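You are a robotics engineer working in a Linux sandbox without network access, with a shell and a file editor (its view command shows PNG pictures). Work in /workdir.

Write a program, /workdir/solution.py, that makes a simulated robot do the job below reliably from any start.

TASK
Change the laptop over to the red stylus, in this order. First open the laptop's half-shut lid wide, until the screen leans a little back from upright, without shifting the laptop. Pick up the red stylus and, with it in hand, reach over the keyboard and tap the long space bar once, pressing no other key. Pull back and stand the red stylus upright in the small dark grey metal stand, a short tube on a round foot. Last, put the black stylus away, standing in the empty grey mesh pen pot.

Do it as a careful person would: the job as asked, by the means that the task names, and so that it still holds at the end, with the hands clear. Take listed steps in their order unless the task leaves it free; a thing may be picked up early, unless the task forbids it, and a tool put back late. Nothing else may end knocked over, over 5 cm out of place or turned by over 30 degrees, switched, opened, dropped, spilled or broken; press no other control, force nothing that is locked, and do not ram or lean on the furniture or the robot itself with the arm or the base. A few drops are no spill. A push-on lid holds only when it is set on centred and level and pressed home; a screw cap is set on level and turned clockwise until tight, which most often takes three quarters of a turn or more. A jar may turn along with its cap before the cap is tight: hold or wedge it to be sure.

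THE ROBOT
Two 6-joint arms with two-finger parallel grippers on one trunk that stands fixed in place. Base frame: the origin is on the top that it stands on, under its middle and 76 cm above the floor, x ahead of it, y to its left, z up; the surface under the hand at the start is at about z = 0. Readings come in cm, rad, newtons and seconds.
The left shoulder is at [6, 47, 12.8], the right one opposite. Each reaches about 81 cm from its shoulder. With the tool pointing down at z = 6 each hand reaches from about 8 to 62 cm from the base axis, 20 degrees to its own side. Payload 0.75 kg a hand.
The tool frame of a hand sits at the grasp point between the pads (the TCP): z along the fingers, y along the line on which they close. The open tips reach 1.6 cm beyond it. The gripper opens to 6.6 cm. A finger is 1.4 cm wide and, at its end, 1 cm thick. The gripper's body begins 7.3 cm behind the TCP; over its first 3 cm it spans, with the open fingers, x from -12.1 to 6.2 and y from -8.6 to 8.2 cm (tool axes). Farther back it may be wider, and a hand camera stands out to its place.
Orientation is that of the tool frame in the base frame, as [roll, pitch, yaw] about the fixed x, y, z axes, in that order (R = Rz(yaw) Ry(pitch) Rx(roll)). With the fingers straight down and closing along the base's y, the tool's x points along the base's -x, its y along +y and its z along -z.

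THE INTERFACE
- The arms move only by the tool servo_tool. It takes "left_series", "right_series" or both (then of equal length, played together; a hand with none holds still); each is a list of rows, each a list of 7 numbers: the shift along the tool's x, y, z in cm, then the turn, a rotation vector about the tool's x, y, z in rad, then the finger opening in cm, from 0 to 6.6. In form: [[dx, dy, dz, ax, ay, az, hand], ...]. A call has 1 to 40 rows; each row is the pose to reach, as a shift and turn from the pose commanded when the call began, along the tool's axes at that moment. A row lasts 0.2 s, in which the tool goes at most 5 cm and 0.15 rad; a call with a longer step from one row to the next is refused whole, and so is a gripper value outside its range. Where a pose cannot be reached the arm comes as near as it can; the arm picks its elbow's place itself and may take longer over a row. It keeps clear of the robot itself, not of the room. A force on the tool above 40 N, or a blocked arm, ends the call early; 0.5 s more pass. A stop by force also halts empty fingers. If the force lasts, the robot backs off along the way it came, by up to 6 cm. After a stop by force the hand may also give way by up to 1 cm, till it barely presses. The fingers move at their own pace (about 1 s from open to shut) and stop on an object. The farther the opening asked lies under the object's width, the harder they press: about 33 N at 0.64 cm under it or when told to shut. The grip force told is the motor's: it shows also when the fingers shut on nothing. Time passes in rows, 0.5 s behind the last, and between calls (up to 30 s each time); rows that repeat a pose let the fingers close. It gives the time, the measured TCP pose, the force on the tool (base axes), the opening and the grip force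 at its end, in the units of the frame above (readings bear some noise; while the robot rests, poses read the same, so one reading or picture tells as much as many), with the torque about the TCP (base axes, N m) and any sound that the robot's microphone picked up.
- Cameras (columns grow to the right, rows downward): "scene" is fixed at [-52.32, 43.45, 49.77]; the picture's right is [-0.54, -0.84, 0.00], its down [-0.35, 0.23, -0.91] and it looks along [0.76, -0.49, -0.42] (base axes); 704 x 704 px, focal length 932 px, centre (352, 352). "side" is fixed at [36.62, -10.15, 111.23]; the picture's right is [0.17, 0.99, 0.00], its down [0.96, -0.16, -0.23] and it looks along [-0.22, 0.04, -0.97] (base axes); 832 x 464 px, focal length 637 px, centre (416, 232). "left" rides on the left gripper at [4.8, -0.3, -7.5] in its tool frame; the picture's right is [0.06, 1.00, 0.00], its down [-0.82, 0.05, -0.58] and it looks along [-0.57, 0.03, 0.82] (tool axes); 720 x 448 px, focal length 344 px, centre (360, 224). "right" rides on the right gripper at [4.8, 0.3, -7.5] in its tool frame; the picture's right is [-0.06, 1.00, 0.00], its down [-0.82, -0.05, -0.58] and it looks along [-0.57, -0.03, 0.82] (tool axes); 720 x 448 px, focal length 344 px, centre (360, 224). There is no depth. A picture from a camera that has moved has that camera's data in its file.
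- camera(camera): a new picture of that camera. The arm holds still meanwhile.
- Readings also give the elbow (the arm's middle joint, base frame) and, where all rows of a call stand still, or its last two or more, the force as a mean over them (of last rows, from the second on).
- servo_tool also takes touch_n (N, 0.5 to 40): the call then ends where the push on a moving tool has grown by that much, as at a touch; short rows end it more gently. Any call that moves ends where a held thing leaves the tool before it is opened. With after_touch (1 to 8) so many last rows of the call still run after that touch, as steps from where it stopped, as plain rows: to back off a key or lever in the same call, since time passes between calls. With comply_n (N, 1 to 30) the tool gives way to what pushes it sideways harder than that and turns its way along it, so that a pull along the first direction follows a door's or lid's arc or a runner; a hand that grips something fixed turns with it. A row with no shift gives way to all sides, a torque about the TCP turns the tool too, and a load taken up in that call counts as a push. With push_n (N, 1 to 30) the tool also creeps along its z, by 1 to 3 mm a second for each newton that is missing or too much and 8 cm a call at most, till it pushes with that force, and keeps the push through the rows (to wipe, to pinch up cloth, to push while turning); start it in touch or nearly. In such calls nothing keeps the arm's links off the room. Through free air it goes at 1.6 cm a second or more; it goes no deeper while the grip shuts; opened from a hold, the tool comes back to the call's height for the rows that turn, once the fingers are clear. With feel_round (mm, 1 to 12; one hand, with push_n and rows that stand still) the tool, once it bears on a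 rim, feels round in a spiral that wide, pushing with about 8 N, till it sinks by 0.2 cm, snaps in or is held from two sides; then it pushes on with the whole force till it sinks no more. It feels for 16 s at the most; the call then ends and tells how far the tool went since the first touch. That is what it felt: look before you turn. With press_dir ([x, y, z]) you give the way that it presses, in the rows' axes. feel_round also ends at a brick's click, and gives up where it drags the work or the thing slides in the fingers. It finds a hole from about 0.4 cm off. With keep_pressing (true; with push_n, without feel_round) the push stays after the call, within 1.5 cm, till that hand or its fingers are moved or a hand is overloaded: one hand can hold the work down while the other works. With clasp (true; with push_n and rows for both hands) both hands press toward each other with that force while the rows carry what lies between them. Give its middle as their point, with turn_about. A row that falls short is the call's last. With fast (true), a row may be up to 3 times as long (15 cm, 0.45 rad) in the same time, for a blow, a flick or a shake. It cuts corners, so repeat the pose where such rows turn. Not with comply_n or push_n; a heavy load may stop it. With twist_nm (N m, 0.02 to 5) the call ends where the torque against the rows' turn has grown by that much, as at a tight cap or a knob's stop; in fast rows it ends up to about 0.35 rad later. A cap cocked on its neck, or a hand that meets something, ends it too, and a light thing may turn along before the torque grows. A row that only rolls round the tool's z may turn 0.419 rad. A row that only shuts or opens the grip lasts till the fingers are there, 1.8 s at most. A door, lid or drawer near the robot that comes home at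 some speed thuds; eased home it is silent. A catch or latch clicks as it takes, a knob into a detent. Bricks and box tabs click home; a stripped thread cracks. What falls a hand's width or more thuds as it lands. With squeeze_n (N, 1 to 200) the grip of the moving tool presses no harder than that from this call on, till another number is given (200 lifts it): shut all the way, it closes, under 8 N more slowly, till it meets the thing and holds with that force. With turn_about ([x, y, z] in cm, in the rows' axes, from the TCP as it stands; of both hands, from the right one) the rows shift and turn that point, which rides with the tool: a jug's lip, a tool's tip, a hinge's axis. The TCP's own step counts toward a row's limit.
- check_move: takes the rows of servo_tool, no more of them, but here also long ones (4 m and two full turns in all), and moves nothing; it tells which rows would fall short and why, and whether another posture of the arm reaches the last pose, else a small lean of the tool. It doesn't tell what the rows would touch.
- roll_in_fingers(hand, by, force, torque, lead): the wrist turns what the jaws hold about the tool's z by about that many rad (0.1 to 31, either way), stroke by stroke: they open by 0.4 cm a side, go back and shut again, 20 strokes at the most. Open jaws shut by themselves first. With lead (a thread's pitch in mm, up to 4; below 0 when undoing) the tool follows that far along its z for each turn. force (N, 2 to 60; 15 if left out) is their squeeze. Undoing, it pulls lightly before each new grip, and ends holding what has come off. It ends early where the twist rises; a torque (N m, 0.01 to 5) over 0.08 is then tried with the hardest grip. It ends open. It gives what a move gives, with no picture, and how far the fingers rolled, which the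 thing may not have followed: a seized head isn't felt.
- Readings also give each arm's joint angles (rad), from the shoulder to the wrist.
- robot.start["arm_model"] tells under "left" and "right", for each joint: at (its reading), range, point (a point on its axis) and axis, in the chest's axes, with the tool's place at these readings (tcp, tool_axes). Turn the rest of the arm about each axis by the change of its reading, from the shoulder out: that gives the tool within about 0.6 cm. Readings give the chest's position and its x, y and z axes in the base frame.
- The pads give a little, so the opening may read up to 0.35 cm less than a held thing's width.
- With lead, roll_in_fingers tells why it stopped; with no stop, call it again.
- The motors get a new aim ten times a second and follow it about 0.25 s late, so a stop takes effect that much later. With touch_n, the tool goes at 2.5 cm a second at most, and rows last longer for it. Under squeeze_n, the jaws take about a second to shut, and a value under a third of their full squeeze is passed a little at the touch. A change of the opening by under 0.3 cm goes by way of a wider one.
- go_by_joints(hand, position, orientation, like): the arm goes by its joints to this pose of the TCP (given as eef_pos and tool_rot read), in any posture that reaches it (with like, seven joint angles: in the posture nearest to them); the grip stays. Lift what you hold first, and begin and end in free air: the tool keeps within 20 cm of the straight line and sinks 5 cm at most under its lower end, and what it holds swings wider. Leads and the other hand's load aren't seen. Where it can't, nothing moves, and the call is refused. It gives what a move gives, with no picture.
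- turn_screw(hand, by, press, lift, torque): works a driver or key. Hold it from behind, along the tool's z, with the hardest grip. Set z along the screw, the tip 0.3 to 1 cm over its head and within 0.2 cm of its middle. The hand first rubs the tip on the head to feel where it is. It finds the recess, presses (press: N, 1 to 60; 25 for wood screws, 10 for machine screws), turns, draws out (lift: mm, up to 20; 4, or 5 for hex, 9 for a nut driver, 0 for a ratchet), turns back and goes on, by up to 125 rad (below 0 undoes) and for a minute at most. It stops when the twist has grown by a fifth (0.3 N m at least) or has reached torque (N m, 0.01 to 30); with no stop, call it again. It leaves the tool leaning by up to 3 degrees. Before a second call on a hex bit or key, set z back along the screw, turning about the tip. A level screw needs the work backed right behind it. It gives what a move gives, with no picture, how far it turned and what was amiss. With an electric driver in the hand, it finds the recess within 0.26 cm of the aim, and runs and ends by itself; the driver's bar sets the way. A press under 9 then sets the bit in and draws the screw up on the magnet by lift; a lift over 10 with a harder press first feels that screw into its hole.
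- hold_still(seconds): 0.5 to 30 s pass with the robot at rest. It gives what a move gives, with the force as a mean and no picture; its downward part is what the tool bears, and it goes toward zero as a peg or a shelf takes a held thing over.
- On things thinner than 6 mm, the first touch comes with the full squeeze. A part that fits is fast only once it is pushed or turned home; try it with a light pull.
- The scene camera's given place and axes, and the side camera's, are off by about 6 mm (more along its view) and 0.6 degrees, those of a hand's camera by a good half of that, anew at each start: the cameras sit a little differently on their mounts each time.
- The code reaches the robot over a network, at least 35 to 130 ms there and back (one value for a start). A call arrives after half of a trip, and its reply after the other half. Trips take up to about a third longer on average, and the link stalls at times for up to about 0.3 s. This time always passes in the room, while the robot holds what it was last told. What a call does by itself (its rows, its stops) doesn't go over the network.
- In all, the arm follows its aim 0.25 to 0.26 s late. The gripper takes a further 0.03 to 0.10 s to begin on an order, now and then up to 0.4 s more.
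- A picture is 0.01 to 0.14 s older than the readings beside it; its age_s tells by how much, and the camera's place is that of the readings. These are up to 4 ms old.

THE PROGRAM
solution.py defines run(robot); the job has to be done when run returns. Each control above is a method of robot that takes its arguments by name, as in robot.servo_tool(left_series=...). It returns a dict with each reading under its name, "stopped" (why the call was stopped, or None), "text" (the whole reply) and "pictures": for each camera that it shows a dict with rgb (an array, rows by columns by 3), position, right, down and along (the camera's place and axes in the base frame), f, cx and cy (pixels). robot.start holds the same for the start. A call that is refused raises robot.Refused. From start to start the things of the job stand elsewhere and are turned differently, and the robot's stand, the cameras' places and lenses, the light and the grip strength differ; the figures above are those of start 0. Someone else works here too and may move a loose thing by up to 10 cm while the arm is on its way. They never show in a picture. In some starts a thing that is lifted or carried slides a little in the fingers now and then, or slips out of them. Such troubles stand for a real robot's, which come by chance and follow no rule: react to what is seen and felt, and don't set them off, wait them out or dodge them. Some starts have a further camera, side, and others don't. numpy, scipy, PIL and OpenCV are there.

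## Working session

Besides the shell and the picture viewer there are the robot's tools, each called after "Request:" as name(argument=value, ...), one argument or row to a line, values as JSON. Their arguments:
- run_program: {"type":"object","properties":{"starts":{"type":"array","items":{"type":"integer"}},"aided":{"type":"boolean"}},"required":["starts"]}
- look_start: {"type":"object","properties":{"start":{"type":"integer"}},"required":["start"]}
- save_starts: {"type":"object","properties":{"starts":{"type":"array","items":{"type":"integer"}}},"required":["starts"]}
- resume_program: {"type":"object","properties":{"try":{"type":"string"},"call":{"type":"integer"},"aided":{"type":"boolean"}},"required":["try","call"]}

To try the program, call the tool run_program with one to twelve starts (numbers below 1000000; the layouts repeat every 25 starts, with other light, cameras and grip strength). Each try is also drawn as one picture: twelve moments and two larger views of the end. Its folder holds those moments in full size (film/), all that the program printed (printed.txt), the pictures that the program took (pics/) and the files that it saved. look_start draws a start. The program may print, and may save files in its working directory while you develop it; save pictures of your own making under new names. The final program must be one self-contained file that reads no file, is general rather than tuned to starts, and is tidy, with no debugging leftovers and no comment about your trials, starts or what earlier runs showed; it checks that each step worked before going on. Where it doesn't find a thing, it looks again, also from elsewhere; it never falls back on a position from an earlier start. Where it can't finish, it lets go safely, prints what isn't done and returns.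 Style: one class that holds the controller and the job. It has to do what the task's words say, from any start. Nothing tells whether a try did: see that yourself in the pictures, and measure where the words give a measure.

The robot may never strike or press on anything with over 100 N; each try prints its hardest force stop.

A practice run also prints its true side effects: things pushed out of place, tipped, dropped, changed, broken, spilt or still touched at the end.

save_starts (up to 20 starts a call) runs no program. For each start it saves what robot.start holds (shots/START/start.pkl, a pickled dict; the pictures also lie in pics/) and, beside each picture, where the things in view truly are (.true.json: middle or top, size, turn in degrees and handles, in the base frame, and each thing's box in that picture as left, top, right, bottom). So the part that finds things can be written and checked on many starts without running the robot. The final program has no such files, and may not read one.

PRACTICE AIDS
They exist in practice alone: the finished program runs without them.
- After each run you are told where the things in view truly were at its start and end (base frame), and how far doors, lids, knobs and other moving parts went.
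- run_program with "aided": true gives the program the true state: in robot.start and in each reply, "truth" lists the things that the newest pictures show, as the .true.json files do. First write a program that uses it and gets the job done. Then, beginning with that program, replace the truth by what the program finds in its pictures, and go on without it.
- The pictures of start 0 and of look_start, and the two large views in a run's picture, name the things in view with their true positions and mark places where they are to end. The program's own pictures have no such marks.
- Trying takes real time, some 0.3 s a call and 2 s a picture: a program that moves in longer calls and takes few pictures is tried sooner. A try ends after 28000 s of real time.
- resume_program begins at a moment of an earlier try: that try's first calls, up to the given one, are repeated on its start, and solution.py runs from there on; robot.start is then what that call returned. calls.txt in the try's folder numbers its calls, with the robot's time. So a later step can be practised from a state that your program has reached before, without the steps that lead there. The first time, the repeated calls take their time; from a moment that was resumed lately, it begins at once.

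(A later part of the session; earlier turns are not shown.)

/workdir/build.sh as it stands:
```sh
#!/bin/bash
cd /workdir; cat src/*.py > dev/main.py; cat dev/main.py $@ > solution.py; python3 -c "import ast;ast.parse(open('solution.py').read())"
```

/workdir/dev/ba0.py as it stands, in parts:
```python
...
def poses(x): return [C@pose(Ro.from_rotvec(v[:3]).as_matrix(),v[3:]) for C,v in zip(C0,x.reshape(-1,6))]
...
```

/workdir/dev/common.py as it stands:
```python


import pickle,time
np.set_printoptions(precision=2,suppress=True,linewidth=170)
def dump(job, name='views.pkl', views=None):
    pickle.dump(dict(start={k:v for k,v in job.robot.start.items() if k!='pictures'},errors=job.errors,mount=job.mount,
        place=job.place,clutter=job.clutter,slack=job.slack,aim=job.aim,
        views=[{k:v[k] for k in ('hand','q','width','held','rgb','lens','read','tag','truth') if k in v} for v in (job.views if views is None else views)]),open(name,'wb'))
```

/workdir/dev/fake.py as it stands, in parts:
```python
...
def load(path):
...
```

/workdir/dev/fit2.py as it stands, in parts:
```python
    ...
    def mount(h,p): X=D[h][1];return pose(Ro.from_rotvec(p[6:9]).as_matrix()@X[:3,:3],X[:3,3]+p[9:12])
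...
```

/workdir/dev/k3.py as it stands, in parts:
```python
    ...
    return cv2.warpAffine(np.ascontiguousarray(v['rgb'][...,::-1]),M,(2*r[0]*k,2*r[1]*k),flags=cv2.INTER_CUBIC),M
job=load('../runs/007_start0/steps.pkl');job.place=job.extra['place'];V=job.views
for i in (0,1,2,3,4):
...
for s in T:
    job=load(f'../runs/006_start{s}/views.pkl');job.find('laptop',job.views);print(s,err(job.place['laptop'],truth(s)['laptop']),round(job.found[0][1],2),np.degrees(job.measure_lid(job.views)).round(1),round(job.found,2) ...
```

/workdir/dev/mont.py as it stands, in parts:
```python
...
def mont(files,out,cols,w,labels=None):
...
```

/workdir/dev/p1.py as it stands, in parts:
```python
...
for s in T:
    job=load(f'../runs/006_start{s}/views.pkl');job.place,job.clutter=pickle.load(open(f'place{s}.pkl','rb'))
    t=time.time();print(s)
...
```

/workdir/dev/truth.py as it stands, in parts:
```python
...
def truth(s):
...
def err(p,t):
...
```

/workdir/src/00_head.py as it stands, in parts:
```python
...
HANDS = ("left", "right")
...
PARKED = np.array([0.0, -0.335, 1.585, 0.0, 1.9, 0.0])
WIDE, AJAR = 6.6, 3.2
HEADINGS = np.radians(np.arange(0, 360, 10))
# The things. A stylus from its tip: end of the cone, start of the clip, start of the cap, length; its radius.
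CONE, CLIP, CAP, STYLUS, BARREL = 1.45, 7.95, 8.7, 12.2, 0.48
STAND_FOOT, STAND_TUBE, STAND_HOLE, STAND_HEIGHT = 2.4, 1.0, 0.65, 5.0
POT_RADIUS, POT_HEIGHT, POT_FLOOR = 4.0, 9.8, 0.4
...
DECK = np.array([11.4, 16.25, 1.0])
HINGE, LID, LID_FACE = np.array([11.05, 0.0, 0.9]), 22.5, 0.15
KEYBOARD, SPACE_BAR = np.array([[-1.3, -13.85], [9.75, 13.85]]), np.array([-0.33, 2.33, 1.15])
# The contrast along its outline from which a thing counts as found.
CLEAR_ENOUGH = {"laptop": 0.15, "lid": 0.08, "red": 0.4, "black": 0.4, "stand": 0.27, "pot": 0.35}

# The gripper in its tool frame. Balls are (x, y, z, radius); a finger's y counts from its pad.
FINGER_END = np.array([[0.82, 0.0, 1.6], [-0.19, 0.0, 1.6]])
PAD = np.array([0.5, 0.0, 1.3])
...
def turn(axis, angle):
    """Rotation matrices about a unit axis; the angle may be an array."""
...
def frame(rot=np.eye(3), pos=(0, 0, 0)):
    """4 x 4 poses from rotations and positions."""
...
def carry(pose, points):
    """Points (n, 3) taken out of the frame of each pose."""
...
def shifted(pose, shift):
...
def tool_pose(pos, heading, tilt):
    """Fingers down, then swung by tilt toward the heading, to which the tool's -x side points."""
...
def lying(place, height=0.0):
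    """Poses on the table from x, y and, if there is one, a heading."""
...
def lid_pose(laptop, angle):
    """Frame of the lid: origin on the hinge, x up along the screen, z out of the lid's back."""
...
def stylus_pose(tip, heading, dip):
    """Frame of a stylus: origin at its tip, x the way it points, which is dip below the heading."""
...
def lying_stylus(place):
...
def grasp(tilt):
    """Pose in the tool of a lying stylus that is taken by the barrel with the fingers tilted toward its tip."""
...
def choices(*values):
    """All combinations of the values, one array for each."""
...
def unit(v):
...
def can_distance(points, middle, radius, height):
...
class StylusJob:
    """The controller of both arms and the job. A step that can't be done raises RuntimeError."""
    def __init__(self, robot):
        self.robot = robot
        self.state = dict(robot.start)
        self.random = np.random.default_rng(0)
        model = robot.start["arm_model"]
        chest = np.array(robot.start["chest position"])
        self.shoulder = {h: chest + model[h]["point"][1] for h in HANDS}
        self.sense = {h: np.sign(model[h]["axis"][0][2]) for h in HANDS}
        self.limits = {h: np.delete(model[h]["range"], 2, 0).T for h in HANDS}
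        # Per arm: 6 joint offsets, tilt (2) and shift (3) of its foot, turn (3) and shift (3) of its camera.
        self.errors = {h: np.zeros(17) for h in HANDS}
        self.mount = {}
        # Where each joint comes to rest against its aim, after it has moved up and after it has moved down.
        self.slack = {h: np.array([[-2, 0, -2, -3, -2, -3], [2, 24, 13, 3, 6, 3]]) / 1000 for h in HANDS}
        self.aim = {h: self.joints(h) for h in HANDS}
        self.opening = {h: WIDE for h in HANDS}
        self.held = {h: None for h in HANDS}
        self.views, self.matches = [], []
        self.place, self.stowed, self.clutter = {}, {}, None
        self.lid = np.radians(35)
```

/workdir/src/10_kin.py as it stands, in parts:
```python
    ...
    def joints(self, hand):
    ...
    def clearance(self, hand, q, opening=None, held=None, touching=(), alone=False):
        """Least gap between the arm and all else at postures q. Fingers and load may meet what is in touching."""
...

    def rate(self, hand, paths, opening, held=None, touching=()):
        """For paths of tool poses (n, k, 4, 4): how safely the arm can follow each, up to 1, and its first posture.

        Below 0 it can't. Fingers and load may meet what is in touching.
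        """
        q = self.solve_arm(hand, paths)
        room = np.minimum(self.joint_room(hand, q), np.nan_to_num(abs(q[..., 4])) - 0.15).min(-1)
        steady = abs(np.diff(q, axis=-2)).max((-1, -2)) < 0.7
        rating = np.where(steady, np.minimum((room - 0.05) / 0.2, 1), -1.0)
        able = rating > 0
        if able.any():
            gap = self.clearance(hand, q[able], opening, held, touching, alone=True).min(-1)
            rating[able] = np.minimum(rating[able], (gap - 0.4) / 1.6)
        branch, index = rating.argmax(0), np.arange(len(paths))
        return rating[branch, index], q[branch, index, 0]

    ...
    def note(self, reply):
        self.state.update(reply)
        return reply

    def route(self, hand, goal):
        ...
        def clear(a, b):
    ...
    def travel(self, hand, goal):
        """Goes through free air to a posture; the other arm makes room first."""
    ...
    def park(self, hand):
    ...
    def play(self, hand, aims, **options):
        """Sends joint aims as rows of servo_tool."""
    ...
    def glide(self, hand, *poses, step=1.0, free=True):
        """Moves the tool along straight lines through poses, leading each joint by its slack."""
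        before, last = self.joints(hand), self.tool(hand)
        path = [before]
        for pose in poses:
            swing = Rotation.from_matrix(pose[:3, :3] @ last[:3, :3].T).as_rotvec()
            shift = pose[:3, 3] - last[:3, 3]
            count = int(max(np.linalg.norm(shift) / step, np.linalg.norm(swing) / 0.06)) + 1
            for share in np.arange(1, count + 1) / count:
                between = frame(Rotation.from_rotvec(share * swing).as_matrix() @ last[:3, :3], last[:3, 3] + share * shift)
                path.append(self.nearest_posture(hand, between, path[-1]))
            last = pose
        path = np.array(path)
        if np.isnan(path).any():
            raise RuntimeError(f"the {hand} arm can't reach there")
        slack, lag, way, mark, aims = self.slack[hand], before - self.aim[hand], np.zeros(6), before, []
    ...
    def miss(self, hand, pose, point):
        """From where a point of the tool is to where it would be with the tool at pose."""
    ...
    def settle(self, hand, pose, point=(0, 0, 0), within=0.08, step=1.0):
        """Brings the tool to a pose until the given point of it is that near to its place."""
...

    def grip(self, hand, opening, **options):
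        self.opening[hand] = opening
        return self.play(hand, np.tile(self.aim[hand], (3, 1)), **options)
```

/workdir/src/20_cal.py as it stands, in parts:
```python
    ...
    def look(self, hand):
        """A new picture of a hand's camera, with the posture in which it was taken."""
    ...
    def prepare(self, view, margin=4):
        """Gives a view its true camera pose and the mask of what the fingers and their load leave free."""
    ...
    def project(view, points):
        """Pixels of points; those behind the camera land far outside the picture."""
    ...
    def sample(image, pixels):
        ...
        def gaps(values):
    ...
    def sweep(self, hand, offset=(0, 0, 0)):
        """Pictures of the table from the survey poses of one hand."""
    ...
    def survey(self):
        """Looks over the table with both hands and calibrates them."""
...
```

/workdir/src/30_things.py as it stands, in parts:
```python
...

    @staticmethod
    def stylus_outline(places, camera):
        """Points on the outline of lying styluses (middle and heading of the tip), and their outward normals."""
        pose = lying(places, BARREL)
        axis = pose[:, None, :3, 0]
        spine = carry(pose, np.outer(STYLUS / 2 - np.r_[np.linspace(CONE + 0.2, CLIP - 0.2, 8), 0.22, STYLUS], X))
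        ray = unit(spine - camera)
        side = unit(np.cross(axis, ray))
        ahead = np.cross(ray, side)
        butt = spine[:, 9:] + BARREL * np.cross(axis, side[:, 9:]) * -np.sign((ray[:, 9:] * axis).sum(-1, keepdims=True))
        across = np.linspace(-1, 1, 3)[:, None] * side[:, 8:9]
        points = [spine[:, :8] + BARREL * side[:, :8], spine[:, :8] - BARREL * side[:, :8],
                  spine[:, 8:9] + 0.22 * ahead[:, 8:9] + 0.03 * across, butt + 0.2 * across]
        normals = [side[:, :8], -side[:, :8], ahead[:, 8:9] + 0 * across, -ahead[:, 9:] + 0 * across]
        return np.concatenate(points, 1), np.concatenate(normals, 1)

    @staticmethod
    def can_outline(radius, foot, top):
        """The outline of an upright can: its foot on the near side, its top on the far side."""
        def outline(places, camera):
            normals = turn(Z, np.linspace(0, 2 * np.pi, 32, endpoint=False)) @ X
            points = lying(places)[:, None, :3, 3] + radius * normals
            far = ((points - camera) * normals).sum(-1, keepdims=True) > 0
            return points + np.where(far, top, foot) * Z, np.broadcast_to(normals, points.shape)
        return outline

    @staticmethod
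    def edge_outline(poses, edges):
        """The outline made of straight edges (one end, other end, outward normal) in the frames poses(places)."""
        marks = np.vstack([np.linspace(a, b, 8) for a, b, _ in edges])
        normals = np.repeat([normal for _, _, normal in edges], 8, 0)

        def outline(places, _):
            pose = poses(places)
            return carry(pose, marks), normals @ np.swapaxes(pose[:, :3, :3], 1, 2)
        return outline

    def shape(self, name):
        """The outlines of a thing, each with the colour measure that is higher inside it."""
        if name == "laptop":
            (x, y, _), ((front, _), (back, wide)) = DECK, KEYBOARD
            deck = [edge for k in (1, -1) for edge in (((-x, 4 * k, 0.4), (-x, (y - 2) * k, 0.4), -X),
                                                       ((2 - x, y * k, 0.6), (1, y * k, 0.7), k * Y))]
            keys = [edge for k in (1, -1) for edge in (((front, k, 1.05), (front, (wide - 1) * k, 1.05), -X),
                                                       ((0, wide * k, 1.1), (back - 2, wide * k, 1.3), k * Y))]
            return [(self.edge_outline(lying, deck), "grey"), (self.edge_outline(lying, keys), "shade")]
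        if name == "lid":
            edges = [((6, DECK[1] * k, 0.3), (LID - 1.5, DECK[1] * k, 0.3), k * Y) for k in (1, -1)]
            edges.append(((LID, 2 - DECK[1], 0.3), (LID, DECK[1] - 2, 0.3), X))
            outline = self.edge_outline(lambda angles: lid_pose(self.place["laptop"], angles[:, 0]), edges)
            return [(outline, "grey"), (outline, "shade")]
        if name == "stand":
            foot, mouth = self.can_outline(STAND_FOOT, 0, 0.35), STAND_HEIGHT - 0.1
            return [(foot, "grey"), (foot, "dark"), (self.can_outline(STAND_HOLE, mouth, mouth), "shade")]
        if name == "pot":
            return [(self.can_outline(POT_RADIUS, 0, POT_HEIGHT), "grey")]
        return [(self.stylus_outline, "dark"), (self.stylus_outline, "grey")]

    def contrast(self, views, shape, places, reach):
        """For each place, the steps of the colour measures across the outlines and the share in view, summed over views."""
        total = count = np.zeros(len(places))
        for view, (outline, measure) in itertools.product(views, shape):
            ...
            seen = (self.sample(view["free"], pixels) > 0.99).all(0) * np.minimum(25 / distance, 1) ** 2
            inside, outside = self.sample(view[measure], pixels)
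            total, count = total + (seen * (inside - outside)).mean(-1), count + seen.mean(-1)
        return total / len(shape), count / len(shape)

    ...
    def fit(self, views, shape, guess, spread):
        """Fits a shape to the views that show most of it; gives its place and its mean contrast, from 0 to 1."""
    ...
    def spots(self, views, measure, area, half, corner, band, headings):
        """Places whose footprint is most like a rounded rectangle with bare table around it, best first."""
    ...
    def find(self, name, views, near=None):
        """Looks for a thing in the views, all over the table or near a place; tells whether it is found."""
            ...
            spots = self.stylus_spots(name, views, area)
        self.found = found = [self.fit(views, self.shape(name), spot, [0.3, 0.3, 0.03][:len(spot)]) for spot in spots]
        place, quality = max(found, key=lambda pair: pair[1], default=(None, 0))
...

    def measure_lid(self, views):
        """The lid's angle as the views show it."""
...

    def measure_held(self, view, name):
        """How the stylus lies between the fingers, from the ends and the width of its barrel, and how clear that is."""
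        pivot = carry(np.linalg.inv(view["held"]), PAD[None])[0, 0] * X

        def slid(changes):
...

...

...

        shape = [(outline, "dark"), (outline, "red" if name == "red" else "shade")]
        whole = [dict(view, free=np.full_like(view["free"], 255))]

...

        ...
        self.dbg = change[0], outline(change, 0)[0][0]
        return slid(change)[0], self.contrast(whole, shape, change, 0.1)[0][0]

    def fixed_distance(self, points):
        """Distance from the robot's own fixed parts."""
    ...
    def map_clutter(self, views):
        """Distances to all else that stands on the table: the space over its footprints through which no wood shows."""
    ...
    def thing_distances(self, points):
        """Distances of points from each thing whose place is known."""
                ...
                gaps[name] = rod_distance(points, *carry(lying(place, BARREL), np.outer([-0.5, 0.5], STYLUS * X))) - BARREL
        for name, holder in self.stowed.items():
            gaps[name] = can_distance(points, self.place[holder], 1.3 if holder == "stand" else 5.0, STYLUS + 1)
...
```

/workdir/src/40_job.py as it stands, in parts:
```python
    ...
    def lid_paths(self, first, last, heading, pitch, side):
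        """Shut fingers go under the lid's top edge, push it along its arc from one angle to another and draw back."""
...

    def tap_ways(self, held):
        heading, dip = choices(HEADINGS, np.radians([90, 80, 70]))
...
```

View /tmp/a.png

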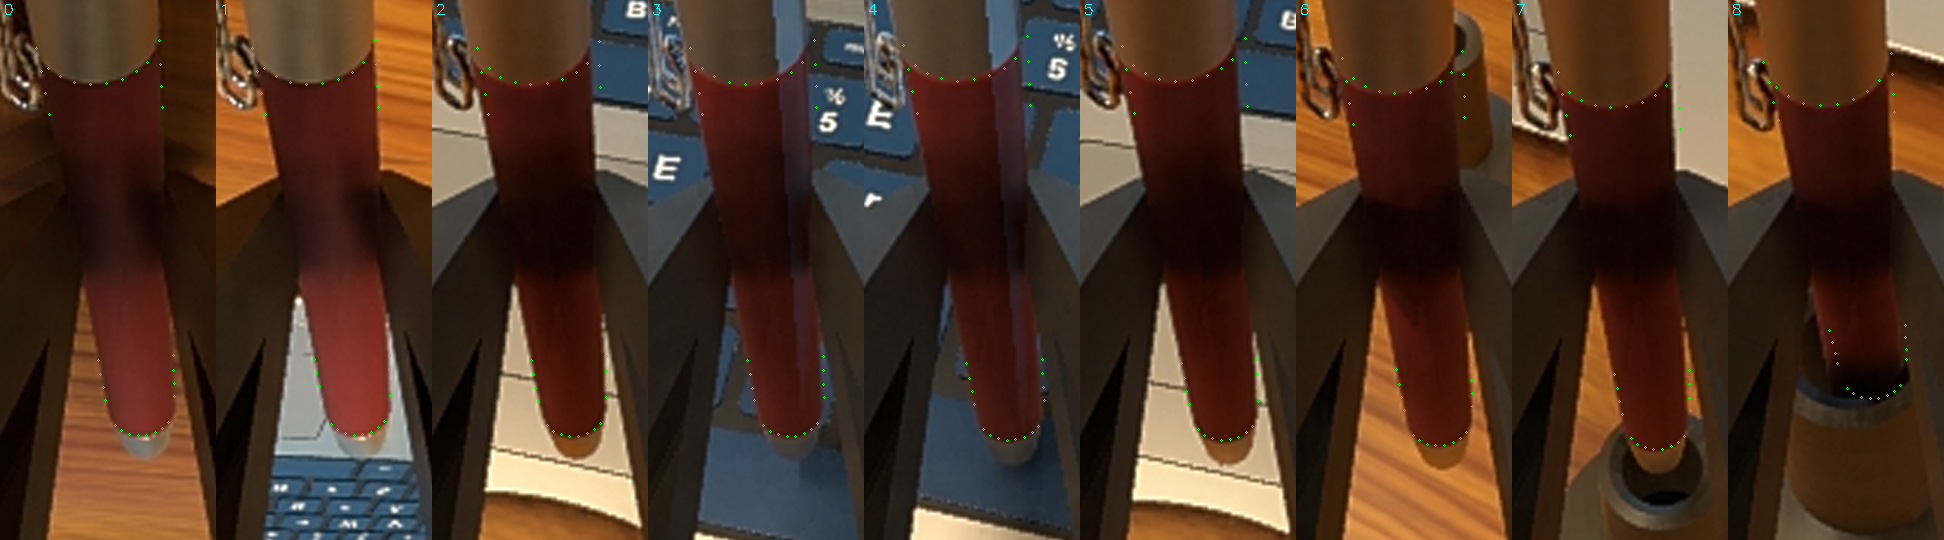

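```bash
cd /workdir; sed -i 's/12.2, 0.48$/12.2, 0.46/' src/00_head.py; ./build.sh; cd dev; cat > k4.py <<'E'
from fake import *
from truth import *
from mont import mont
A=np.radians(np.arange(10,140,.5))[:,None]
def rep(job,vs):
    o=job.shape('lid')[0][0]
    for m in ('grey','shade'):
        t,c=job.contrast(vs,[(o,m)],A,.4);i=t.argmax();far=abs(A[:,0]-A[i,0])>.1
        a,q=job.fit(vs,[(o,m)],A[i],[.01])
        print(m,np.degrees(a).round(1),'q %.2f t %.2f second %.2f'%(q,t[i],t[far].max()),end=' | ')
    print()
job=load('../runs/007_start0/steps.pkl');job.place=job.extra['place'];V=job.views
for i in (1,2,3,4): rep(job,[V[i]])
ims=[]
for i in (3,4):
    v=V[i];im=np.ascontiguousarray(v['rgb'][...,::-1])
    for p in job.project(v,job.shape('lid')[0][0](np.radians([[104.6]]),0)[0][0]): cv2.circle(im,tuple(p.round().astype(int)),1,(0,255,0))
    ims.append(im[60:,160:560])
for s in (0,1,9,17):
    job=load(f'../runs/006_start{s}/views.pkl');job.find('laptop',job.views);print(s,err(job.place['laptop'],truth(s)['laptop']),round(job.found[0][1],2),end=' ');rep(job,job.views)
mont(ims,'/tmp/a.png',2,800)
E
python3 k4.py
```

```text
grey [85.8] q 0.00 t 0.01 second 0.00 | shade [104.8] q 0.36 t 0.08 second 0.07 | 
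grey [105.7] q 0.14 t 0.05 second 0.05 | shade [49.8] q 0.28 t 0.07 second 0.07 | 
grey [47.1] q 0.02 t 0.07 second 0.06 | shade [103.1] q 0.14 t 0.18 second 0.14 | 
grey [105.2] q 0.23 t 0.18 second 0.03 | shade [103.1] q 0.27 t 0.18 second 0.03 | 
0 [ 0.61 -0.68 -0.51] 0.33 grey [35.1] q 0.15 t 1.17 second 0.47 | shade [30.7] q 0.04 t 0.05 second 0.04 | 
1 [ 0.16 -0.07  0.33] 0.41 grey [26.6] q 0.07 t 0.49 second 0.44 | shade [31.5] q 0.04 t 0.05 second 0.04 | 
9 [-0.26  0.11  0.31] 0.26 grey [35.5] q 0.20 t 1.11 second 0.54 | shade [28.7] q 0.02 t 0.10 second 0.06 | 
17 [-0.19  0.3   0.93] 0.38 grey [7.9] q 0.07 t 0.23 second 0.19 | shade [27.6] q 0.05 t 0.16 second 0.05 | 
```

View /tmp/a.png

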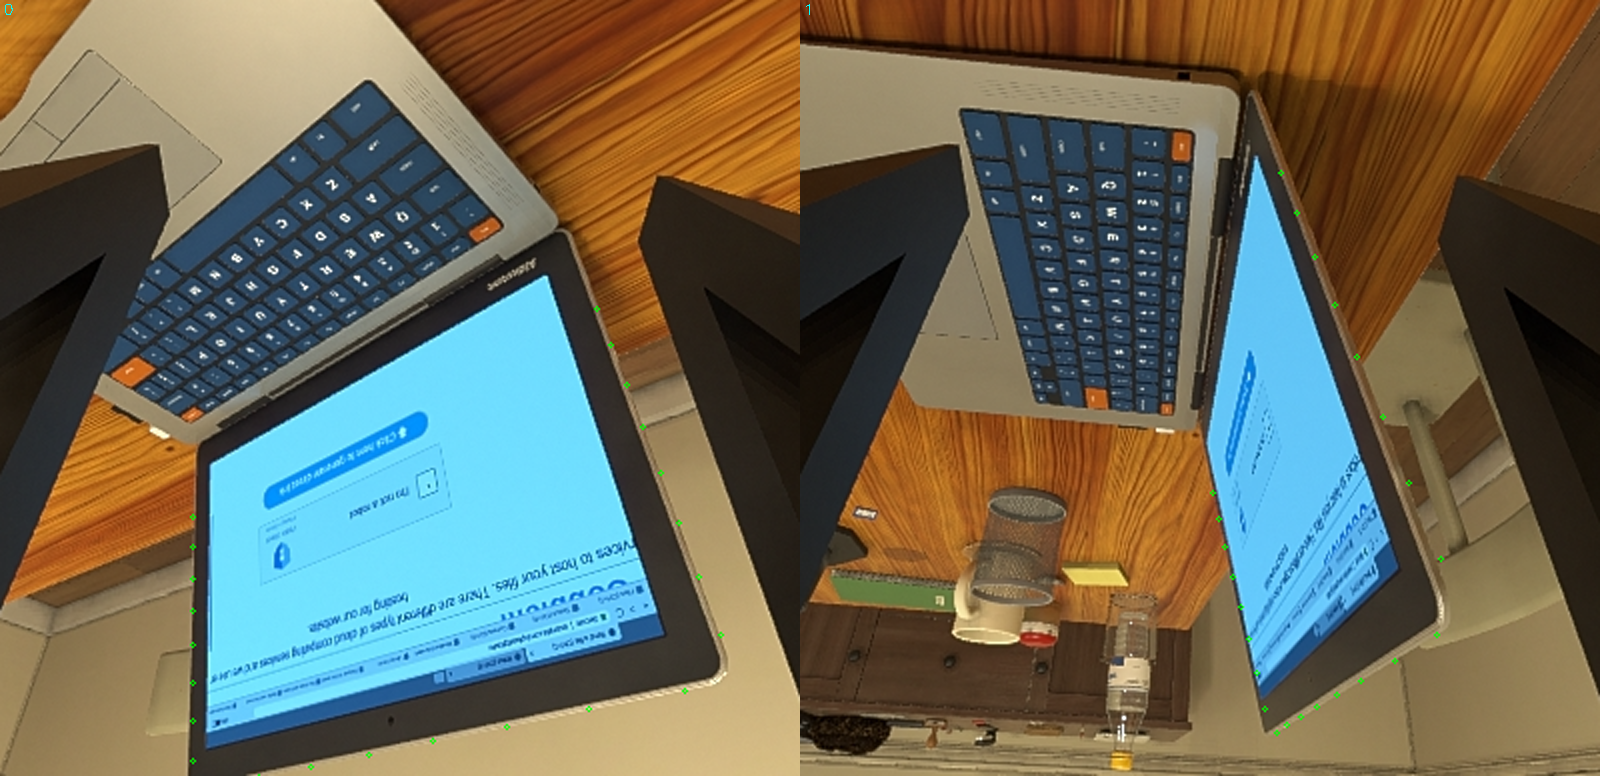

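```bash
cd /workdir; python3 - <<'E'
p='src/30_things.py';s=open(p).read()
s=s.replace('''            total, count = total + (seen * (inside - outside)).mean(-1), count + seen.mean(-1)
''','''            rise = inside - outside if measure in view else abs(inside - outside)
            total, count = total + (seen * rise).mean(-1), count + seen.mean(-1)
''').replace('self.sample(view[measure], pixels)\n            rise','self.sample(view[measure.strip("|")], pixels)\n            rise')
s=s.replace('[(outline, "grey"), (outline, "shade")]','[(outline, "|grey|"), (outline, "|shade|")]')
open(p,'w').write(s)
E
./build.sh; cd dev; cat > k4.py <<'E'
from fake import *
from truth import *
A=np.radians(np.arange(10,140,.5))[:,None]
def rep(job,vs):
    for ms in (('|shade|',),('|grey|','|shade|'),('grey','|shade|')):
        o=job.shape('lid')[0][0];sh=[(o,m) for m in ms]
        t,c=job.contrast(vs,sh,A,.3);t=t/(c+.25);i=t.argmax();far=abs(A[:,0]-A[i,0])>.1
        a,q=job.fit(vs,sh,A[i],[.01])
        print(np.degrees(a).round(1),'q %.2f t %.2f 2nd %.2f'%(q,t[i],t[far].max()),end=' | ')
    print()
job=load('../runs/007_start0/steps.pkl');job.place=job.extra['place'];V=job.views
for i in ([2],[3],[4],[3,4]): rep(job,[V[k] for k in i])
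for s in T:
    job=load(f'../runs/006_start{s}/views.pkl');job.place=pickle.load(open(f'place{s}.pkl','rb'))[0];print(s,end=' ');rep(job,job.views)
E
python3 k4.py
```

```text
[98.8] q 0.21 t 0.19 2nd 0.15 | [99.3] q 0.20 t 0.16 2nd 0.10 | [99.5] q 0.13 t 0.11 2nd 0.10 | 
[100.3] q 0.31 t 0.24 2nd 0.16 | [103.2] q 0.11 t 0.14 2nd 0.11 | [102.7] q 0.13 t 0.14 2nd 0.11 | 
[101.1] q 0.25 t 0.23 2nd 0.13 | [105.2] q 0.17 t 0.15 2nd 0.13 | [105.1] q 0.17 t 0.15 2nd 0.07 | 
[101.] q 0.26 t 0.27 2nd 0.11 | [105.] q 0.14 t 0.15 2nd 0.09 | [101.1] q 0.14 t 0.15 2nd 0.09 | 
0 [34.1] q 0.21 t 0.21 2nd 0.09 | [34.] q 0.22 t 0.22 2nd 0.09 | [34.1] q 0.22 t 0.22 2nd 0.08 | 
1 [33.9] q 0.18 t 0.24 2nd 0.14 | [33.9] q 0.16 t 0.18 2nd 0.13 | [33.9] q 0.16 t 0.17 2nd 0.13 | 
5 [34.3] q 0.20 t 0.21 2nd 0.08 | [34.2] q 0.18 t 0.18 2nd 0.07 | [34.2] q 0.18 t 0.18 2nd 0.06 | 
7 [34.3] q 0.17 t 0.19 2nd 0.09 | [34.2] q 0.15 t 0.16 2nd 0.08 | [34.2] q 0.15 t 0.16 2nd 0.08 | 
9 [34.2] q 0.16 t 0.18 2nd 0.08 | [34.] q 0.17 t 0.19 2nd 0.09 | [34.] q 0.16 t 0.18 2nd 0.08 | 
12 [34.8] q 0.16 t 0.20 2nd 0.13 | [34.9] q 0.19 t 0.22 2nd 0.14 | [34.9] q 0.19 t 0.22 2nd 0.14 | 
17 [33.8] q 0.13 t 0.19 2nd 0.13 | [33.8] q 0.13 t 0.16 2nd 0.11 | [33.9] q 0.12 t 0.15 2nd 0.11 | 
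19 [34.] q 0.20 t 0.20 2nd 0.10 | [34.] q 0.15 t 0.17 2nd 0.07 | [34.] q 0.15 t 0.17 2nd 0.07 | 
```

```bash
cd /workdir; python3 - <<'E'
p='src/30_things.py';s=open(p).read()
s=s.replace('''[((6, DECK[1] * k, 0.3), (LID - 1.5, DECK[1] * k, 0.3), k * Y) for k in (1, -1)]''','''[((6, (DECK[1] - 0.1) * k, 0), (LID - 1.5, (DECK[1] - 0.1) * k, 0), k * Y) for k in (1, -1)]''').replace("((LID, 2 - DECK[1], 0.3), (LID, DECK[1] - 2, 0.3), X)","((LID - 0.1, 2 - DECK[1], 0), (LID - 0.1, DECK[1] - 2, 0), X)")
open(p,'w').write(s)
E
./build.sh; cd dev; sed -i "s/for ms in (.*):/for ms in (('shade',),('shade','|shade|'),('shade','|shade|','|shade|')):/" k4.py; python3 k4.py
```

```text
[99.3] q 0.27 t 0.18 2nd 0.15 | [99.1] q 0.26 t 0.18 2nd 0.15 | [99.] q 0.24 t 0.19 2nd 0.15 | 
[104.4] q 0.36 t 0.28 2nd 0.17 | [104.4] q 0.36 t 0.28 2nd 0.16 | [104.3] q 0.36 t 0.28 2nd 0.16 | 
[104.3] q 0.24 t 0.19 2nd 0.03 | [104.3] q 0.24 t 0.19 2nd 0.05 | [104.3] q 0.24 t 0.19 2nd 0.07 | 
[104.4] q 0.29 t 0.27 2nd 0.09 | [104.3] q 0.29 t 0.27 2nd 0.09 | [104.3] q 0.29 t 0.28 2nd 0.09 | 
0 [83.9] q 0.02 t 0.03 2nd 0.02 | [33.5] q 0.05 t 0.05 2nd 0.04 | [34.8] q 0.07 t 0.07 2nd 0.05 | 
1 [67.1] q 0.03 t 0.03 2nd 0.02 | [32.1] q 0.08 t 0.07 2nd 0.05 | [34.6] q 0.08 t 0.09 2nd 0.07 | 
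5 [111.6] q 0.02 t 0.02 2nd 0.02 | [31.5] q 0.05 t 0.04 2nd 0.03 | [34.9] q 0.07 t 0.08 2nd 0.05 | 
7 [61.1] q 0.03 t 0.03 2nd 0.02 | [34.1] q 0.05 t 0.05 2nd 0.04 | [34.8] q 0.06 t 0.07 2nd 0.05 | 
9 [102.9] q 0.05 t 0.05 2nd 0.02 | [102.9] q 0.05 t 0.05 2nd 0.03 | [34.8] q 0.05 t 0.06 2nd 0.05 | 
12 [98.3] q 0.05 t 0.04 2nd 0.01 | [98.3] q 0.05 t 0.05 2nd 0.04 | [36.5] q 0.06 t 0.06 2nd 0.05 | 
17 [98.5] q 0.10 t 0.07 2nd 0.04 | [98.5] q 0.10 t 0.07 2nd 0.06 | [28.1] q 0.07 t 0.08 2nd 0.07 | 
19 [32.5] q 0.02 t 0.02 2nd 0.01 | [32.5] q 0.06 t 0.07 2nd 0.05 | [32.4] q 0.08 t 0.08 2nd 0.07 | 
```

```bash
cd /workdir && python3 - <<'E'
p='src/30_things.py';s=open(p).read()
a=s.index('        if name == "lid":');b=s.index('        if name == "stand":')
s=s[:a]+s[b:]
a=s.index('    def measure_lid');b=s.index('    def measure_held')
s=s[:a]+'''    def measure_lid(self, views, measure):
        """Takes the lid's angle from the edges that the views show; tells whether they are clear enough."""
        top, side = LID - 0.1, DECK[1] - 0.1
        edges = [((6, side * k, 0), (top - 1.5, side * k, 0), k * Y) for k in (1, -1)]
        edges.append(((top, 2 - side, 0), (top, side - 2, 0), X))
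        shape = [(self.edge_outline(lambda angles: lid_pose(self.place["laptop"], angles[:, 0]), edges), measure)]
        angles = np.radians(np.arange(10, 140, 0.5))[:, None]
        total, count = self.contrast(views, shape, angles, 0.3)
        angle, quality = self.fit(views, shape, angles[np.argmax(total / (count + 0.25))], [0.01])
        self.found = quality
        if quality > CLEAR_ENOUGH["lid"]:
            self.lid = angle[0]
        return quality > CLEAR_ENOUGH["lid"]

'''+s[b:]
s=s.replace('''        self.found = found = [self.fit(''','''        spots = list(spots)
        if near is not None and not any(np.linalg.norm(spot[:2] - near[:2]) < 0.7 for spot in spots):
            spots.append(near)
        self.found = found = [self.fit(''')
s=s.replace('''        for name, holder in self.stowed.items():''','''        if self.missing:
            gaps["missing"] = can_distance(points, self.place[self.missing], 14, POT_HEIGHT)
        for name, holder in self.stowed.items():''')
s=s.replace('''    def measure_held(self, view, name):
        """How the stylus lies between the fingers, from the ends and the width of its barrel, and how clear that is."""
''','''    def measure_held(self, view):
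        """Takes how the stylus lies between the fingers from the ends and width of its barrel; tells if that is clear."""
''').replace('"red" if name == "red" else "shade")]','"red" if self.carried == "red" else "shade")]')
s=s.replace('''        return slid(change)[0], self.contrast(whole, shape, change, 0.1)[0][0]
''','''        self.found = quality = self.contrast(whole, shape, change, 0.1)[0][0]
        if quality > CLEAR_ENOUGH["held"]:
            view["held"] = self.held[view["hand"]] = slid(change)[0]
            self.prepare(view)
        return quality > CLEAR_ENOUGH["held"]
''')
s+='''
    def look_at(self, target, distance, liking, hands=HANDS):
        """A view of a point from that far. Of the directions of sight that can be had, the best liked is taken."""
        heading, tilt = choices(HEADINGS[::2], np.radians([-60, -40, -20, 0, 20]))
        plans = []
        for hand in hands:
            loaded = self.held[hand] is not None
            sight = unit(np.array([-0.2, 0.4, 1] if loaded else [-0.4, 0, 1]))
            tools = tool_pose(np.zeros(3), heading, tilt)
            tools = shifted(tools, target - carry(tools, (self.mount[hand][:3, 3] + distance * sight)[None])[:, 0])
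            rating, postures = self.rate(hand, np.stack([tools, tools], 1), WIDE, self.held[hand], margin=2.5)
            effort = abs(postures - self.joints(hand)).max(-1) + 2 * loaded
            worth = np.where(rating > 0, liking(tools[:, :3, :3] @ sight) + 0.3 * rating - 0.1 * effort, -np.inf)
            plans.append((worth.max(), hand, postures[worth.argmax()]))
        worth, hand, posture = max(plans, key=lambda plan: plan[0])
        if worth == -np.inf:
            return []
        self.travel(hand, posture)
        if self.held[hand] is None:
            self.grip(hand, WIDE)
        return [self.look(hand)]

    def search(self, name):
        """Finds a thing that isn't where it was: from several sides of that place, then all over the table."""
        near, views, self.missing = self.place[name], [], name
        target = np.r_[near[:2], 0]

        def fresh(sights):
            earlier = [sights @ unit(target - view["pose"][:3, 3]) for view in views]
            return -2 * sights[:, 2] - 3 * np.max(earlier, 0) if earlier else -2 * sights[:, 2]

        for distance in (32, 36, 42):
            views += self.look_at(target, distance + 8 * (name == "laptop"), fresh)
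            if len(views) > 1 and self.find(name, views, near):
                break
        else:
            for hand in HANDS:
                if self.held[hand] is None:
                    self.grip(hand, WIDE)
                views += self.sweep(hand)
            if not self.find(name, views):
                raise RuntimeError(f"the {WORDS[name]} can't be found")
        self.missing = None
'''
open(p,'w').write(s)

p='src/10_kin.py';s=open(p).read()
s=s.replace("def rate(self, hand, paths, opening, held=None, touching=()):","def rate(self, hand, paths, opening, held=None, touching=(), margin=0.4):")
s=s.replace("Below 0 it can't. Fingers and load may meet what is in touching.","Below 0 it can't. Fingers and load may meet what is in touching. The last pose leads back out into free air.")
s=s.replace("self.clearance(hand, q[able], opening","self.clearance(hand, q[able, :-1], opening").replace("(gap - 0.4) / 1.6","(gap - margin) / 1.6")
s=s.replace('''        self.state.update(reply)
        return reply
''','''        """Keeps the readings of a reply, and sees to it that what is held is still there."""
        self.state.update({"heard": "", **reply})
        for hand in HANDS:
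            if self.held[hand] is not None and self.opening[hand] == 0 and self.state[hand + "_width"] < 0.4:
                self.missing = self.carried
                self.unload(hand)
                raise RuntimeError(f"the {WORDS[self.missing]} slipped out of the fingers")
        return reply

    def unload(self, hand):
        """The held stylus counts as lying on the table under the hand from now on."""
        middle = self.tool(hand) @ self.held[hand] @ frame(pos=-STYLUS / 2 * X)
        self.place[self.carried] = np.r_[middle[:2, 3], np.arctan2(-middle[0, 1], middle[1, 1])]
        self.held[hand] = self.carried = None
''')
s=s.replace('''        """Moves the tool along straight lines through poses, leading each joint by its slack."""''','''        """Moves the tool along straight lines through poses, step cm a row, leading each joint by its slack."""''')
s=s.replace('''        for pose in poses:
            swing''','''        for pose, length in zip(poses, np.broadcast_to(step, len(poses))):
            swing''').replace("np.linalg.norm(shift) / step,","np.linalg.norm(shift) / length,")
s=s.replace('''    def grip(self, hand, opening, **options):
        self.opening[hand] = opening
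        return self.play(hand, np.tile(self.aim[hand], (3, 1)), **options)''','''    def grip(self, hand, opening):
        if opening != self.opening[hand]:
            self.opening[hand] = opening
            self.play(hand, np.tile(self.aim[hand], (3, 1)))''')
open(p,'w').write(s)

p='src/00_head.py';s=open(p).read()
s=s.replace('"lid": 0.08,','"lid": 0.1, "held": 0.15,')
s=s.replace("\n# The gripper in its tool frame.",'''WORDS = {"laptop": "laptop", "red": "red stylus", "black": "black stylus", "stand": "stand", "pot": "pen pot"}
# The lid's angle when it is wide open, and how far it may be off; the tilts with which a stylus may be taken.
OPEN, OPEN_WITHIN = np.radians([104, 5])
TILTS = np.radians([30, 35, 25, 40, 20, 5, -15])

# The gripper in its tool frame.''')
s=s.replace("        self.lid = np.radians(35)","        self.lid = self.carried = self.missing = self.way_out = None\n        self.tapped = False")
open(p,'w').write(s)

p='src/40_job.py';s=open(p).read()
a=s.index('    @staticmethod\n    def table_paths');b=s.index('    def tap_ways')
s=s[:a]+'''    @staticmethod
    def table_paths(places, held):
        """From where the hand's camera shows a place, down to where the held stylus lies there, and up again."""
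        tool = lying_stylus(places) @ np.linalg.inv(held)
        tool = shifted(tool, np.maximum(0.05 - carry(tool, FINGER_END)[..., 2].min(-1), 0)[..., None] * Z)
        ahead = lying(places)[..., :3, 0]
        eye = shifted(tool, 8 * Z + (0.9 * ahead * (tool[..., :3, 2] * ahead).sum(-1, keepdims=True)) * -15)
        return np.stack([eye, shifted(tool, 3 * Z), tool, shifted(tool, 7 * Z)], -3)

    @staticmethod
    def upright_paths(tip, over, heading, dip, side, held):
        """From where the hand's camera shows the goal beside the stylus, to a height over it, down and back out."""
        tool = stylus_pose(tip, heading, dip) @ np.linalg.inv(held)
        above = shifted(tool, (over - tip[..., 2:]) * Z)
        eye = shifted(above, (turn(Z, heading) @ (12 * X + 6 * side[:, None] * Y)[..., None])[..., 0] + 3 * Z)
        return np.stack([eye, shifted(above, 2 * Z), above, tool, shifted(tool, -7 * tool[..., :3, 2])], -3)

    def tap_ways(self, held):
        heading, dip = choices(HEADINGS, np.radians([90, 80, 70]))
        bar = carry(lying(self.place["laptop"]), SPACE_BAR[None])
        paths = self.upright_paths(bar, bar[0, 2] + 1.5, heading, dip, 0 * dip, held)
        return paths, -0.8 * abs(dip - np.radians(80)), ("laptop", "table")

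    def stand_ways(self, held):
        heading, side, depth = choices(HEADINGS, [-1, 1], [1.2, 2.0, 2.8])
        tip = np.r_[self.place["stand"], 0] + np.outer(depth, Z)
        paths = self.upright_paths(tip, STAND_HEIGHT + 1, heading, np.full_like(depth, np.pi / 2), side, held)
        return paths, -0.15 * depth, ("stand", "table")

    def pot_ways(self, held):
        heading, dip, ahead, depth = choices(HEADINGS[::2], np.radians([80, 70, 60]), [-1, 0, 1], [0.9, 1.7, 2.6, 3.6])
        tip = np.r_[self.place["pot"], 0] + (turn(Z, heading) @ X) * ahead[:, None] + np.outer(depth, Z)
        return self.upright_paths(tip, POT_HEIGHT + 1.5, heading, dip, 1 + 0 * dip, held), -0.3 * depth, ("table",)

    def best_way(self, hand, ways, held):
        """Rating, liking, number and first posture of the best of the ways to use a held stylus."""
        paths, liking, touching = ways(held)
        rating, postures = self.rate(hand, paths, LOOSE, held, touching)
        best = np.argmax(np.where(rating > 0, np.sqrt(abs(rating)) + liking, -9))
        return rating[best], liking[best], best, postures[best]

    def best_grasp(self, name, places, uses, ease=1.0):
        """Of all ways to take a stylus at one of the places, the best for its uses: hand, grasp, place, posture."""
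        plans = []
        for hand, tilt in itertools.product(HANDS, TILTS):
            held = grasp(tilt)
            worth = -0.5 * abs(tilt - TILTS[0])
            rating, postures = self.rate(hand, self.table_paths(places, held), AJAR, None, ("table", name))
            if rating.max() <= 0:
                continue
            for ways in uses:
                safety, liking, _, _ = self.best_way(hand, ways, held)
                if safety < 0.1:
                    break
                worth += 3 + np.sqrt(safety) + liking
            merit = np.where(rating > 0, np.sqrt(abs(rating)) + ease, -9)
            plans.append((worth + merit.max(), hand, held, places[merit.argmax()], postures[merit.argmax()]))
        if not plans:
            raise RuntimeError(f"no hand can take the {WORDS[name]}")
        return max(plans, key=lambda plan: plan[0])[1:]

    # ------------------------------------------------------------------ handling a stylus

    def withdraw(self):
        """Takes the hand back out of where it was working."""
        if self.way_out:
            (hand, pose), self.way_out = self.way_out, None
            self.glide(hand, pose)

    def still_there(self, name, views):
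        """Finds a thing anew in fresh views, or else searches for it; tells whether it has stayed near its place."""
        before = self.place[name]
        if not self.find(name, views, before):
            self.withdraw()
            self.search(name)
            return False
        change = (lying(self.place[name]) - lying(before))[:3]
        return np.linalg.norm(change[:, 3]) < 2 and abs(change[:, :3]).max() < 0.2

    def pick(self, name, uses):
        """Takes up a stylus, unless it has been moved meanwhile."""
        hand, held, _, posture = self.best_grasp(name, self.place[name][None], uses)
        self.grip(hand, WIDE)
        self.travel(hand, posture)
        if not self.still_there(name, [self.look(hand)]):
            return
        _, above, down, up = self.table_paths(self.place[name], held)
        self.grip(hand, AJAR)
        self.way_out = hand, up
        if not (self.settle(hand, above, within=0.15) and self.settle(hand, down, within=0.06)):
            raise RuntimeError(f"the fingers didn't get down to the {WORDS[name]}")
        self.grip(hand, 0)
        if not 0.5 < self.state[hand + "_width"] < 1.3:
            self.grip(hand, AJAR)
            self.missing = name
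            raise RuntimeError(f"the fingers missed the {WORDS[name]}")
        self.held[hand], self.carried = held, name
        del self.place[name]
        self.withdraw()
        self.measure_held(self.look(hand))

    def lay(self, hand, uses):
        """Lays the held stylus on a clear part of the table from which it can be taken for its uses."""
        name, held = self.carried, self.held[hand]
        places = choices(np.arange(10, 35, 4), np.arange(-32, 33, 4), HEADINGS[::3]).T
        spine = carry(lying(places, BARREL), np.outer(np.linspace(-0.5, 0.5, 5), STYLUS * X))
        room = np.min([self.fixed_distance(spine), *self.thing_distances(spine).values()], (0, 2))
        places, room = places[room > 2.5], room[room > 2.5]
        rating, postures = self.rate(hand, self.table_paths(places, held), AJAR, held, ("table",))
        able = np.flatnonzero(rating > 0.5 * rating.max())
        if not len(able):
            raise RuntimeError(f"there is no place to lay the {WORDS[name]}")
        ease = np.sqrt(rating[able]) + 0.1 * np.minimum(room[able], 7)
        place = self.best_grasp(name, places[able], uses, ease)[2]
        self.travel(hand, postures[(places == place).all(1)][0])
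        self.measure_held(self.look(hand))
        _, above, down, up = self.table_paths(place, self.held[hand])
        self.way_out = hand, up
        self.settle(hand, above, within=0.2)
        self.settle(hand, down, within=0.1)
        self.grip(hand, AJAR)
        self.unload(hand)
        self.withdraw()

    def take(self, name, *uses):
        """Gets a stylus into a hand that can do the first of the uses, by way of the table if need be."""
        for _ in range(8):
            hand = next((hand for hand in HANDS if self.held[hand] is not None), None)
            if hand is None:
                self.pick(name, uses)
            elif self.carried == name and self.best_way(hand, uses[0], self.held[hand])[0] > 0:
                return hand
            else:
                self.lay(hand, uses if self.carried == name else ())
        raise RuntimeError(f"the {WORDS[name]} can't be held in a way that serves")

    def bring(self, name, goal, ways, *later):
        """Brings a stylus over its goal, looking at both on the way. Gives the hand and its last three poses."""
        for _ in range(5):
            hand = self.take(name, ways, *later)
            _, _, best, posture = self.best_way(hand, ways, self.held[hand])
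            self.travel(hand, posture)
            views = []
            for _ in range(2):
                views.append(self.look(hand))
                if not self.measure_held(views[-1]):
                    self.withdraw()
                    self.lay(hand, (ways, *later))
                    break
                if not self.still_there(goal, views[-1:]):
                    break
                self.find(goal, views, self.place[goal])
                paths, _, touching = ways(self.held[hand])
                if self.rate(hand, paths[best, None, 1:], LOOSE, self.held[hand], touching, margin=0.1)[0] <= 0:
                    break
                if not self.way_out:
                    self.glide(hand, paths[best, 1], step=1.5)
                self.way_out = hand, paths[best, 1]
                if not self.settle(hand, paths[best, 2], self.held[hand][:3, 3]):
                    break
            else:
                return hand, paths[best, 2:]
            self.withdraw()
        raise RuntimeError(f"the {WORDS[name]} can't be brought to the {WORDS[goal]}")

    def stow(self, name, holder, ways):
        """Lowers a stylus into a holder, lets go of it and sees that it stands there."""
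        hand, (above, down, out) = self.bring(name, holder, ways)
        tip = self.held[hand][:3, 3]
        for share in np.linspace(0, 1, 5)[1:]:
            pose = above + share * (down - above)
            stopped = self.glide(hand, pose, step=0.4, free=False)["stopped"]
            if stopped or self.miss(hand, pose, tip)[2] < -0.6:
                raise RuntimeError(f"the {WORDS[name]} didn't go into the {WORDS[holder]}")
        self.grip(hand, LOOSE if holder == "pot" else AJAR)
        self.held[hand] = self.carried = None
        self.stowed[name], self.way_out = holder, (hand, out)
        self.withdraw()
        self.grip(hand, WIDE)
        self.look(hand)
        self.look_at(np.r_[self.place[holder], 7], 24, lambda sights: -abs(sights[:, 2] + 0.8), [hand])

    # ------------------------------------------------------------------ the steps

    def find_things(self):
        self.survey()
        found = [name for name in WORDS if self.find(name, self.views)]
        if len(found) < len(WORDS) or not self.measure_lid(self.views, "|shade|"):
            raise RuntimeError("not all things can be found")
        self.map_clutter(self.views)

    def open_lid(self):
        """Pushes the lid up along its arc, then measures its angle from the side."""
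        options = choices(np.radians([0, -15, 15, -30, 30]), np.radians([8, 2]), [0, -4, 4])
        paths, first = self.lid_paths(self.lid, OPEN, *options), self.lid
        self.lid = OPEN
        plans = [(hand, *self.rate(hand, paths, 0, None, ("lid",))) for hand in HANDS]
        self.lid = first
        hand, rating, postures = max(plans, key=lambda plan: plan[1].max())
        best = rating.argmax()
        if rating[best] <= 0:
            raise RuntimeError("no hand can reach the lid")
        self.grip(hand, 0)
        self.travel(hand, postures[best])
        self.look(hand)
        self.settle(hand, paths[best, 0], within=0.2)
        for part in np.array_split(paths[best, 1:-1], 4):
            self.way_out = hand, shifted(part[-1], -6 * part[-1, :3, 2])
            if self.glide(hand, *part, free=False)["stopped"]:
                break
        self.lid = OPEN
        self.withdraw()
        side = lying(self.place["laptop"]) @ frame(pos=(HINGE[0] + 1, np.sign(self.shoulder[hand][1]) * 12, 8))
        views = []
        for swing in (0.3, 0.7):
            wanted = side[:3, :3] @ unit(np.array([swing, -np.sign(self.shoulder[hand][1]), -0.9]))
            views += self.look_at(side[:3, 3], 30, lambda sights: 5 * sights @ wanted, [hand])
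        if not self.measure_lid(views, "shade") or abs(self.lid - OPEN) > OPEN_WITHIN:
            raise RuntimeError("the lid isn't seen to be wide open")

    def tap_space_bar(self):
        """One short stroke down and up; a deeper one follows only if the key wasn't heard."""
        for depth in (0.45, 0.75, 1.1):
            if self.tapped:
                break
            hand, (above, down, _) = self.bring("red", "laptop", self.tap_ways, self.stand_ways)
            pressed = shifted(down, -depth * Z)
            try:
                self.glide(hand, pressed, pressed, above, step=(0.3, 1, 1.5), free=False)
            finally:
                self.tapped = "click" in str(self.state["heard"])
            self.withdraw()
        if not self.tapped:
            raise RuntimeError("the space bar wasn't heard")

    def recover(self):
        """Gets clear after a mishap and finds again what has gone astray."""
        self.withdraw()
        if self.missing:
            self.search(self.missing)

    def let_go(self):
        """Lays down what is still held and takes both hands out of the way."""
        self.missing = None
        for hand in HANDS:
            for action in (self.withdraw, lambda: self.held[hand] is None or self.lay(hand, ()), lambda: self.park(hand)):
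                try:
                    action()
                except (RuntimeError, self.robot.Refused) as trouble:
                    print(f"While clearing up: {trouble}.")

    def run(self):
        steps = {"find the things": self.find_things,
                 "open the lid": self.open_lid,
                 "tap the space bar": self.tap_space_bar,
                 "stand the red stylus in the stand": lambda: self.stow("red", "stand", self.stand_ways),
                 "put the black stylus in the pen pot": lambda: self.stow("black", "pot", self.pot_ways)}
        mishaps = 0
        while steps and mishaps < 6:
            words, step = next(iter(steps.items()))
            try:
                self.recover()
                step()
                del steps[words]
                mishaps = 0
            except (RuntimeError, self.robot.Refused) as trouble:
                print(f"Trying to {words}: {trouble}.")
                mishaps += 1
        self.let_go()
        print("Not done: " + "; ".join(steps) + "." if steps else "All steps are done.")


def run(robot):
    StylusJob(robot).run()
'''
open(p,'w').write(s)
p='src/00_head.py';s=open(p).read()
s=s.replace("WIDE, AJAR = 6.6, 3.2","WIDE, AJAR, LOOSE = 6.6, 3.2, 2.0")
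open(p,'w').write(s)
E
cat > dev/t_log.py <<'E'


def run(robot):
    import sys,traceback
    job=StylusJob(robot);V=[];f=open('log.txt','w');depth=[0];t0=time.time()
    def L(*a): print('%4.0f'%job.state.get('clock',0),' '*depth[0],*a,file=f,flush=True)
    def short(a):
        if isinstance(a,str): return a
        if isinstance(a,(bool,np.bool_)) or a is None: return str(a)
        if callable(a): return getattr(a,'__name__','f')
        if isinstance(a,(float,np.floating)): return '%.2f'%a
        if isinstance(a,np.ndarray) and a.size<=6: return str(a)
        if isinstance(a,list) and a and isinstance(a[0],dict): return 'v'+','.join(str(x.get('n','')) for x in a[:4])
        if isinstance(a,dict): return 'v%s'%a.get('n','')
        return '.'
    def wrap(name,post=None,pre=True):
        fn=getattr(job,name)
        def w(*a,**k):
            if pre: L(name,*map(short,a))
            depth[0]+=1
            try: r=fn(*a,**k)
            except Exception as e:
                depth[0]-=1
                if not getattr(e,'seen',0): e.seen=1;L('!!',name,repr(e)[:200])
                raise
            depth[0]-=1
            if post:
                m=post(r,*a,**k)
                if m is not None: L(name,*map(short,a),'->',m)
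            return r
        setattr(job,name,w)
    def truth():
        T=job.state.get('truth') or []
        T=T.get('things',[]) if isinstance(T,dict) else T
        return [t for t in T if t['name'] in('stylus','stylus stand','pens')]
    def looked(v,h):
        v['n']=len(V);v['tag']='%d %s'%(len(V),sys._getframe(2).f_code.co_name);v['truth']=truth();V.append(v)
    wrap('look',looked,False)
    for n in('survey','open_lid','pick','lay','bring','stow','search','let_go','tap_space_bar'): wrap(n)
    def q(): return [round(float(x[1]),2) for x in sorted(job.found,key=lambda x:-x[1])[:2]]
    wrap('find',lambda r,n,*a:f'{r} {job.place.get(n)} {q()}',False)
    wrap('measure_lid',lambda r,*a:f'{r} {np.degrees(job.lid or 0):.1f} q{job.found:.2f}',False)
    wrap('measure_held',lambda r,v:f'{r} {job.dbg[0]*[1,1,57,57]} q{job.found:.2f}',False)
    wrap('best_grasp',lambda r,*a:f'{r[0]} tilt {np.degrees(np.arcsin(r[1][2,0])):.0f} {r[2]}',False)
    wrap('settle',lambda r,h,p,pt=(0,0,0),**k:None if r else f'FAILED {job.miss(h,p,pt)}',False)
    def noted(r,*a):
        if r.get('stopped') or r.get('heard'): return f"stopped {r.get('stopped')} heard {r.get('heard')}"
    wrap('note',noted,False)
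    bw=job.best_way
    def best_way(*a):
        r=bw(*a)
        if sys._getframe(1).f_code.co_name=='bring': L('way',a[0],short(a[1]),'%.2f %.2f'%r[:2],r[3])
        return r
    job.best_way=best_way
    try: job.run()
    except Exception: L(traceback.format_exc());raise
    finally:
        L('real %.0f'%(time.time()-t0));dump(job,'steps.pkl',V)
E
./build.sh dev/common.py dev/t_log.py
```

```text
(no output)
```

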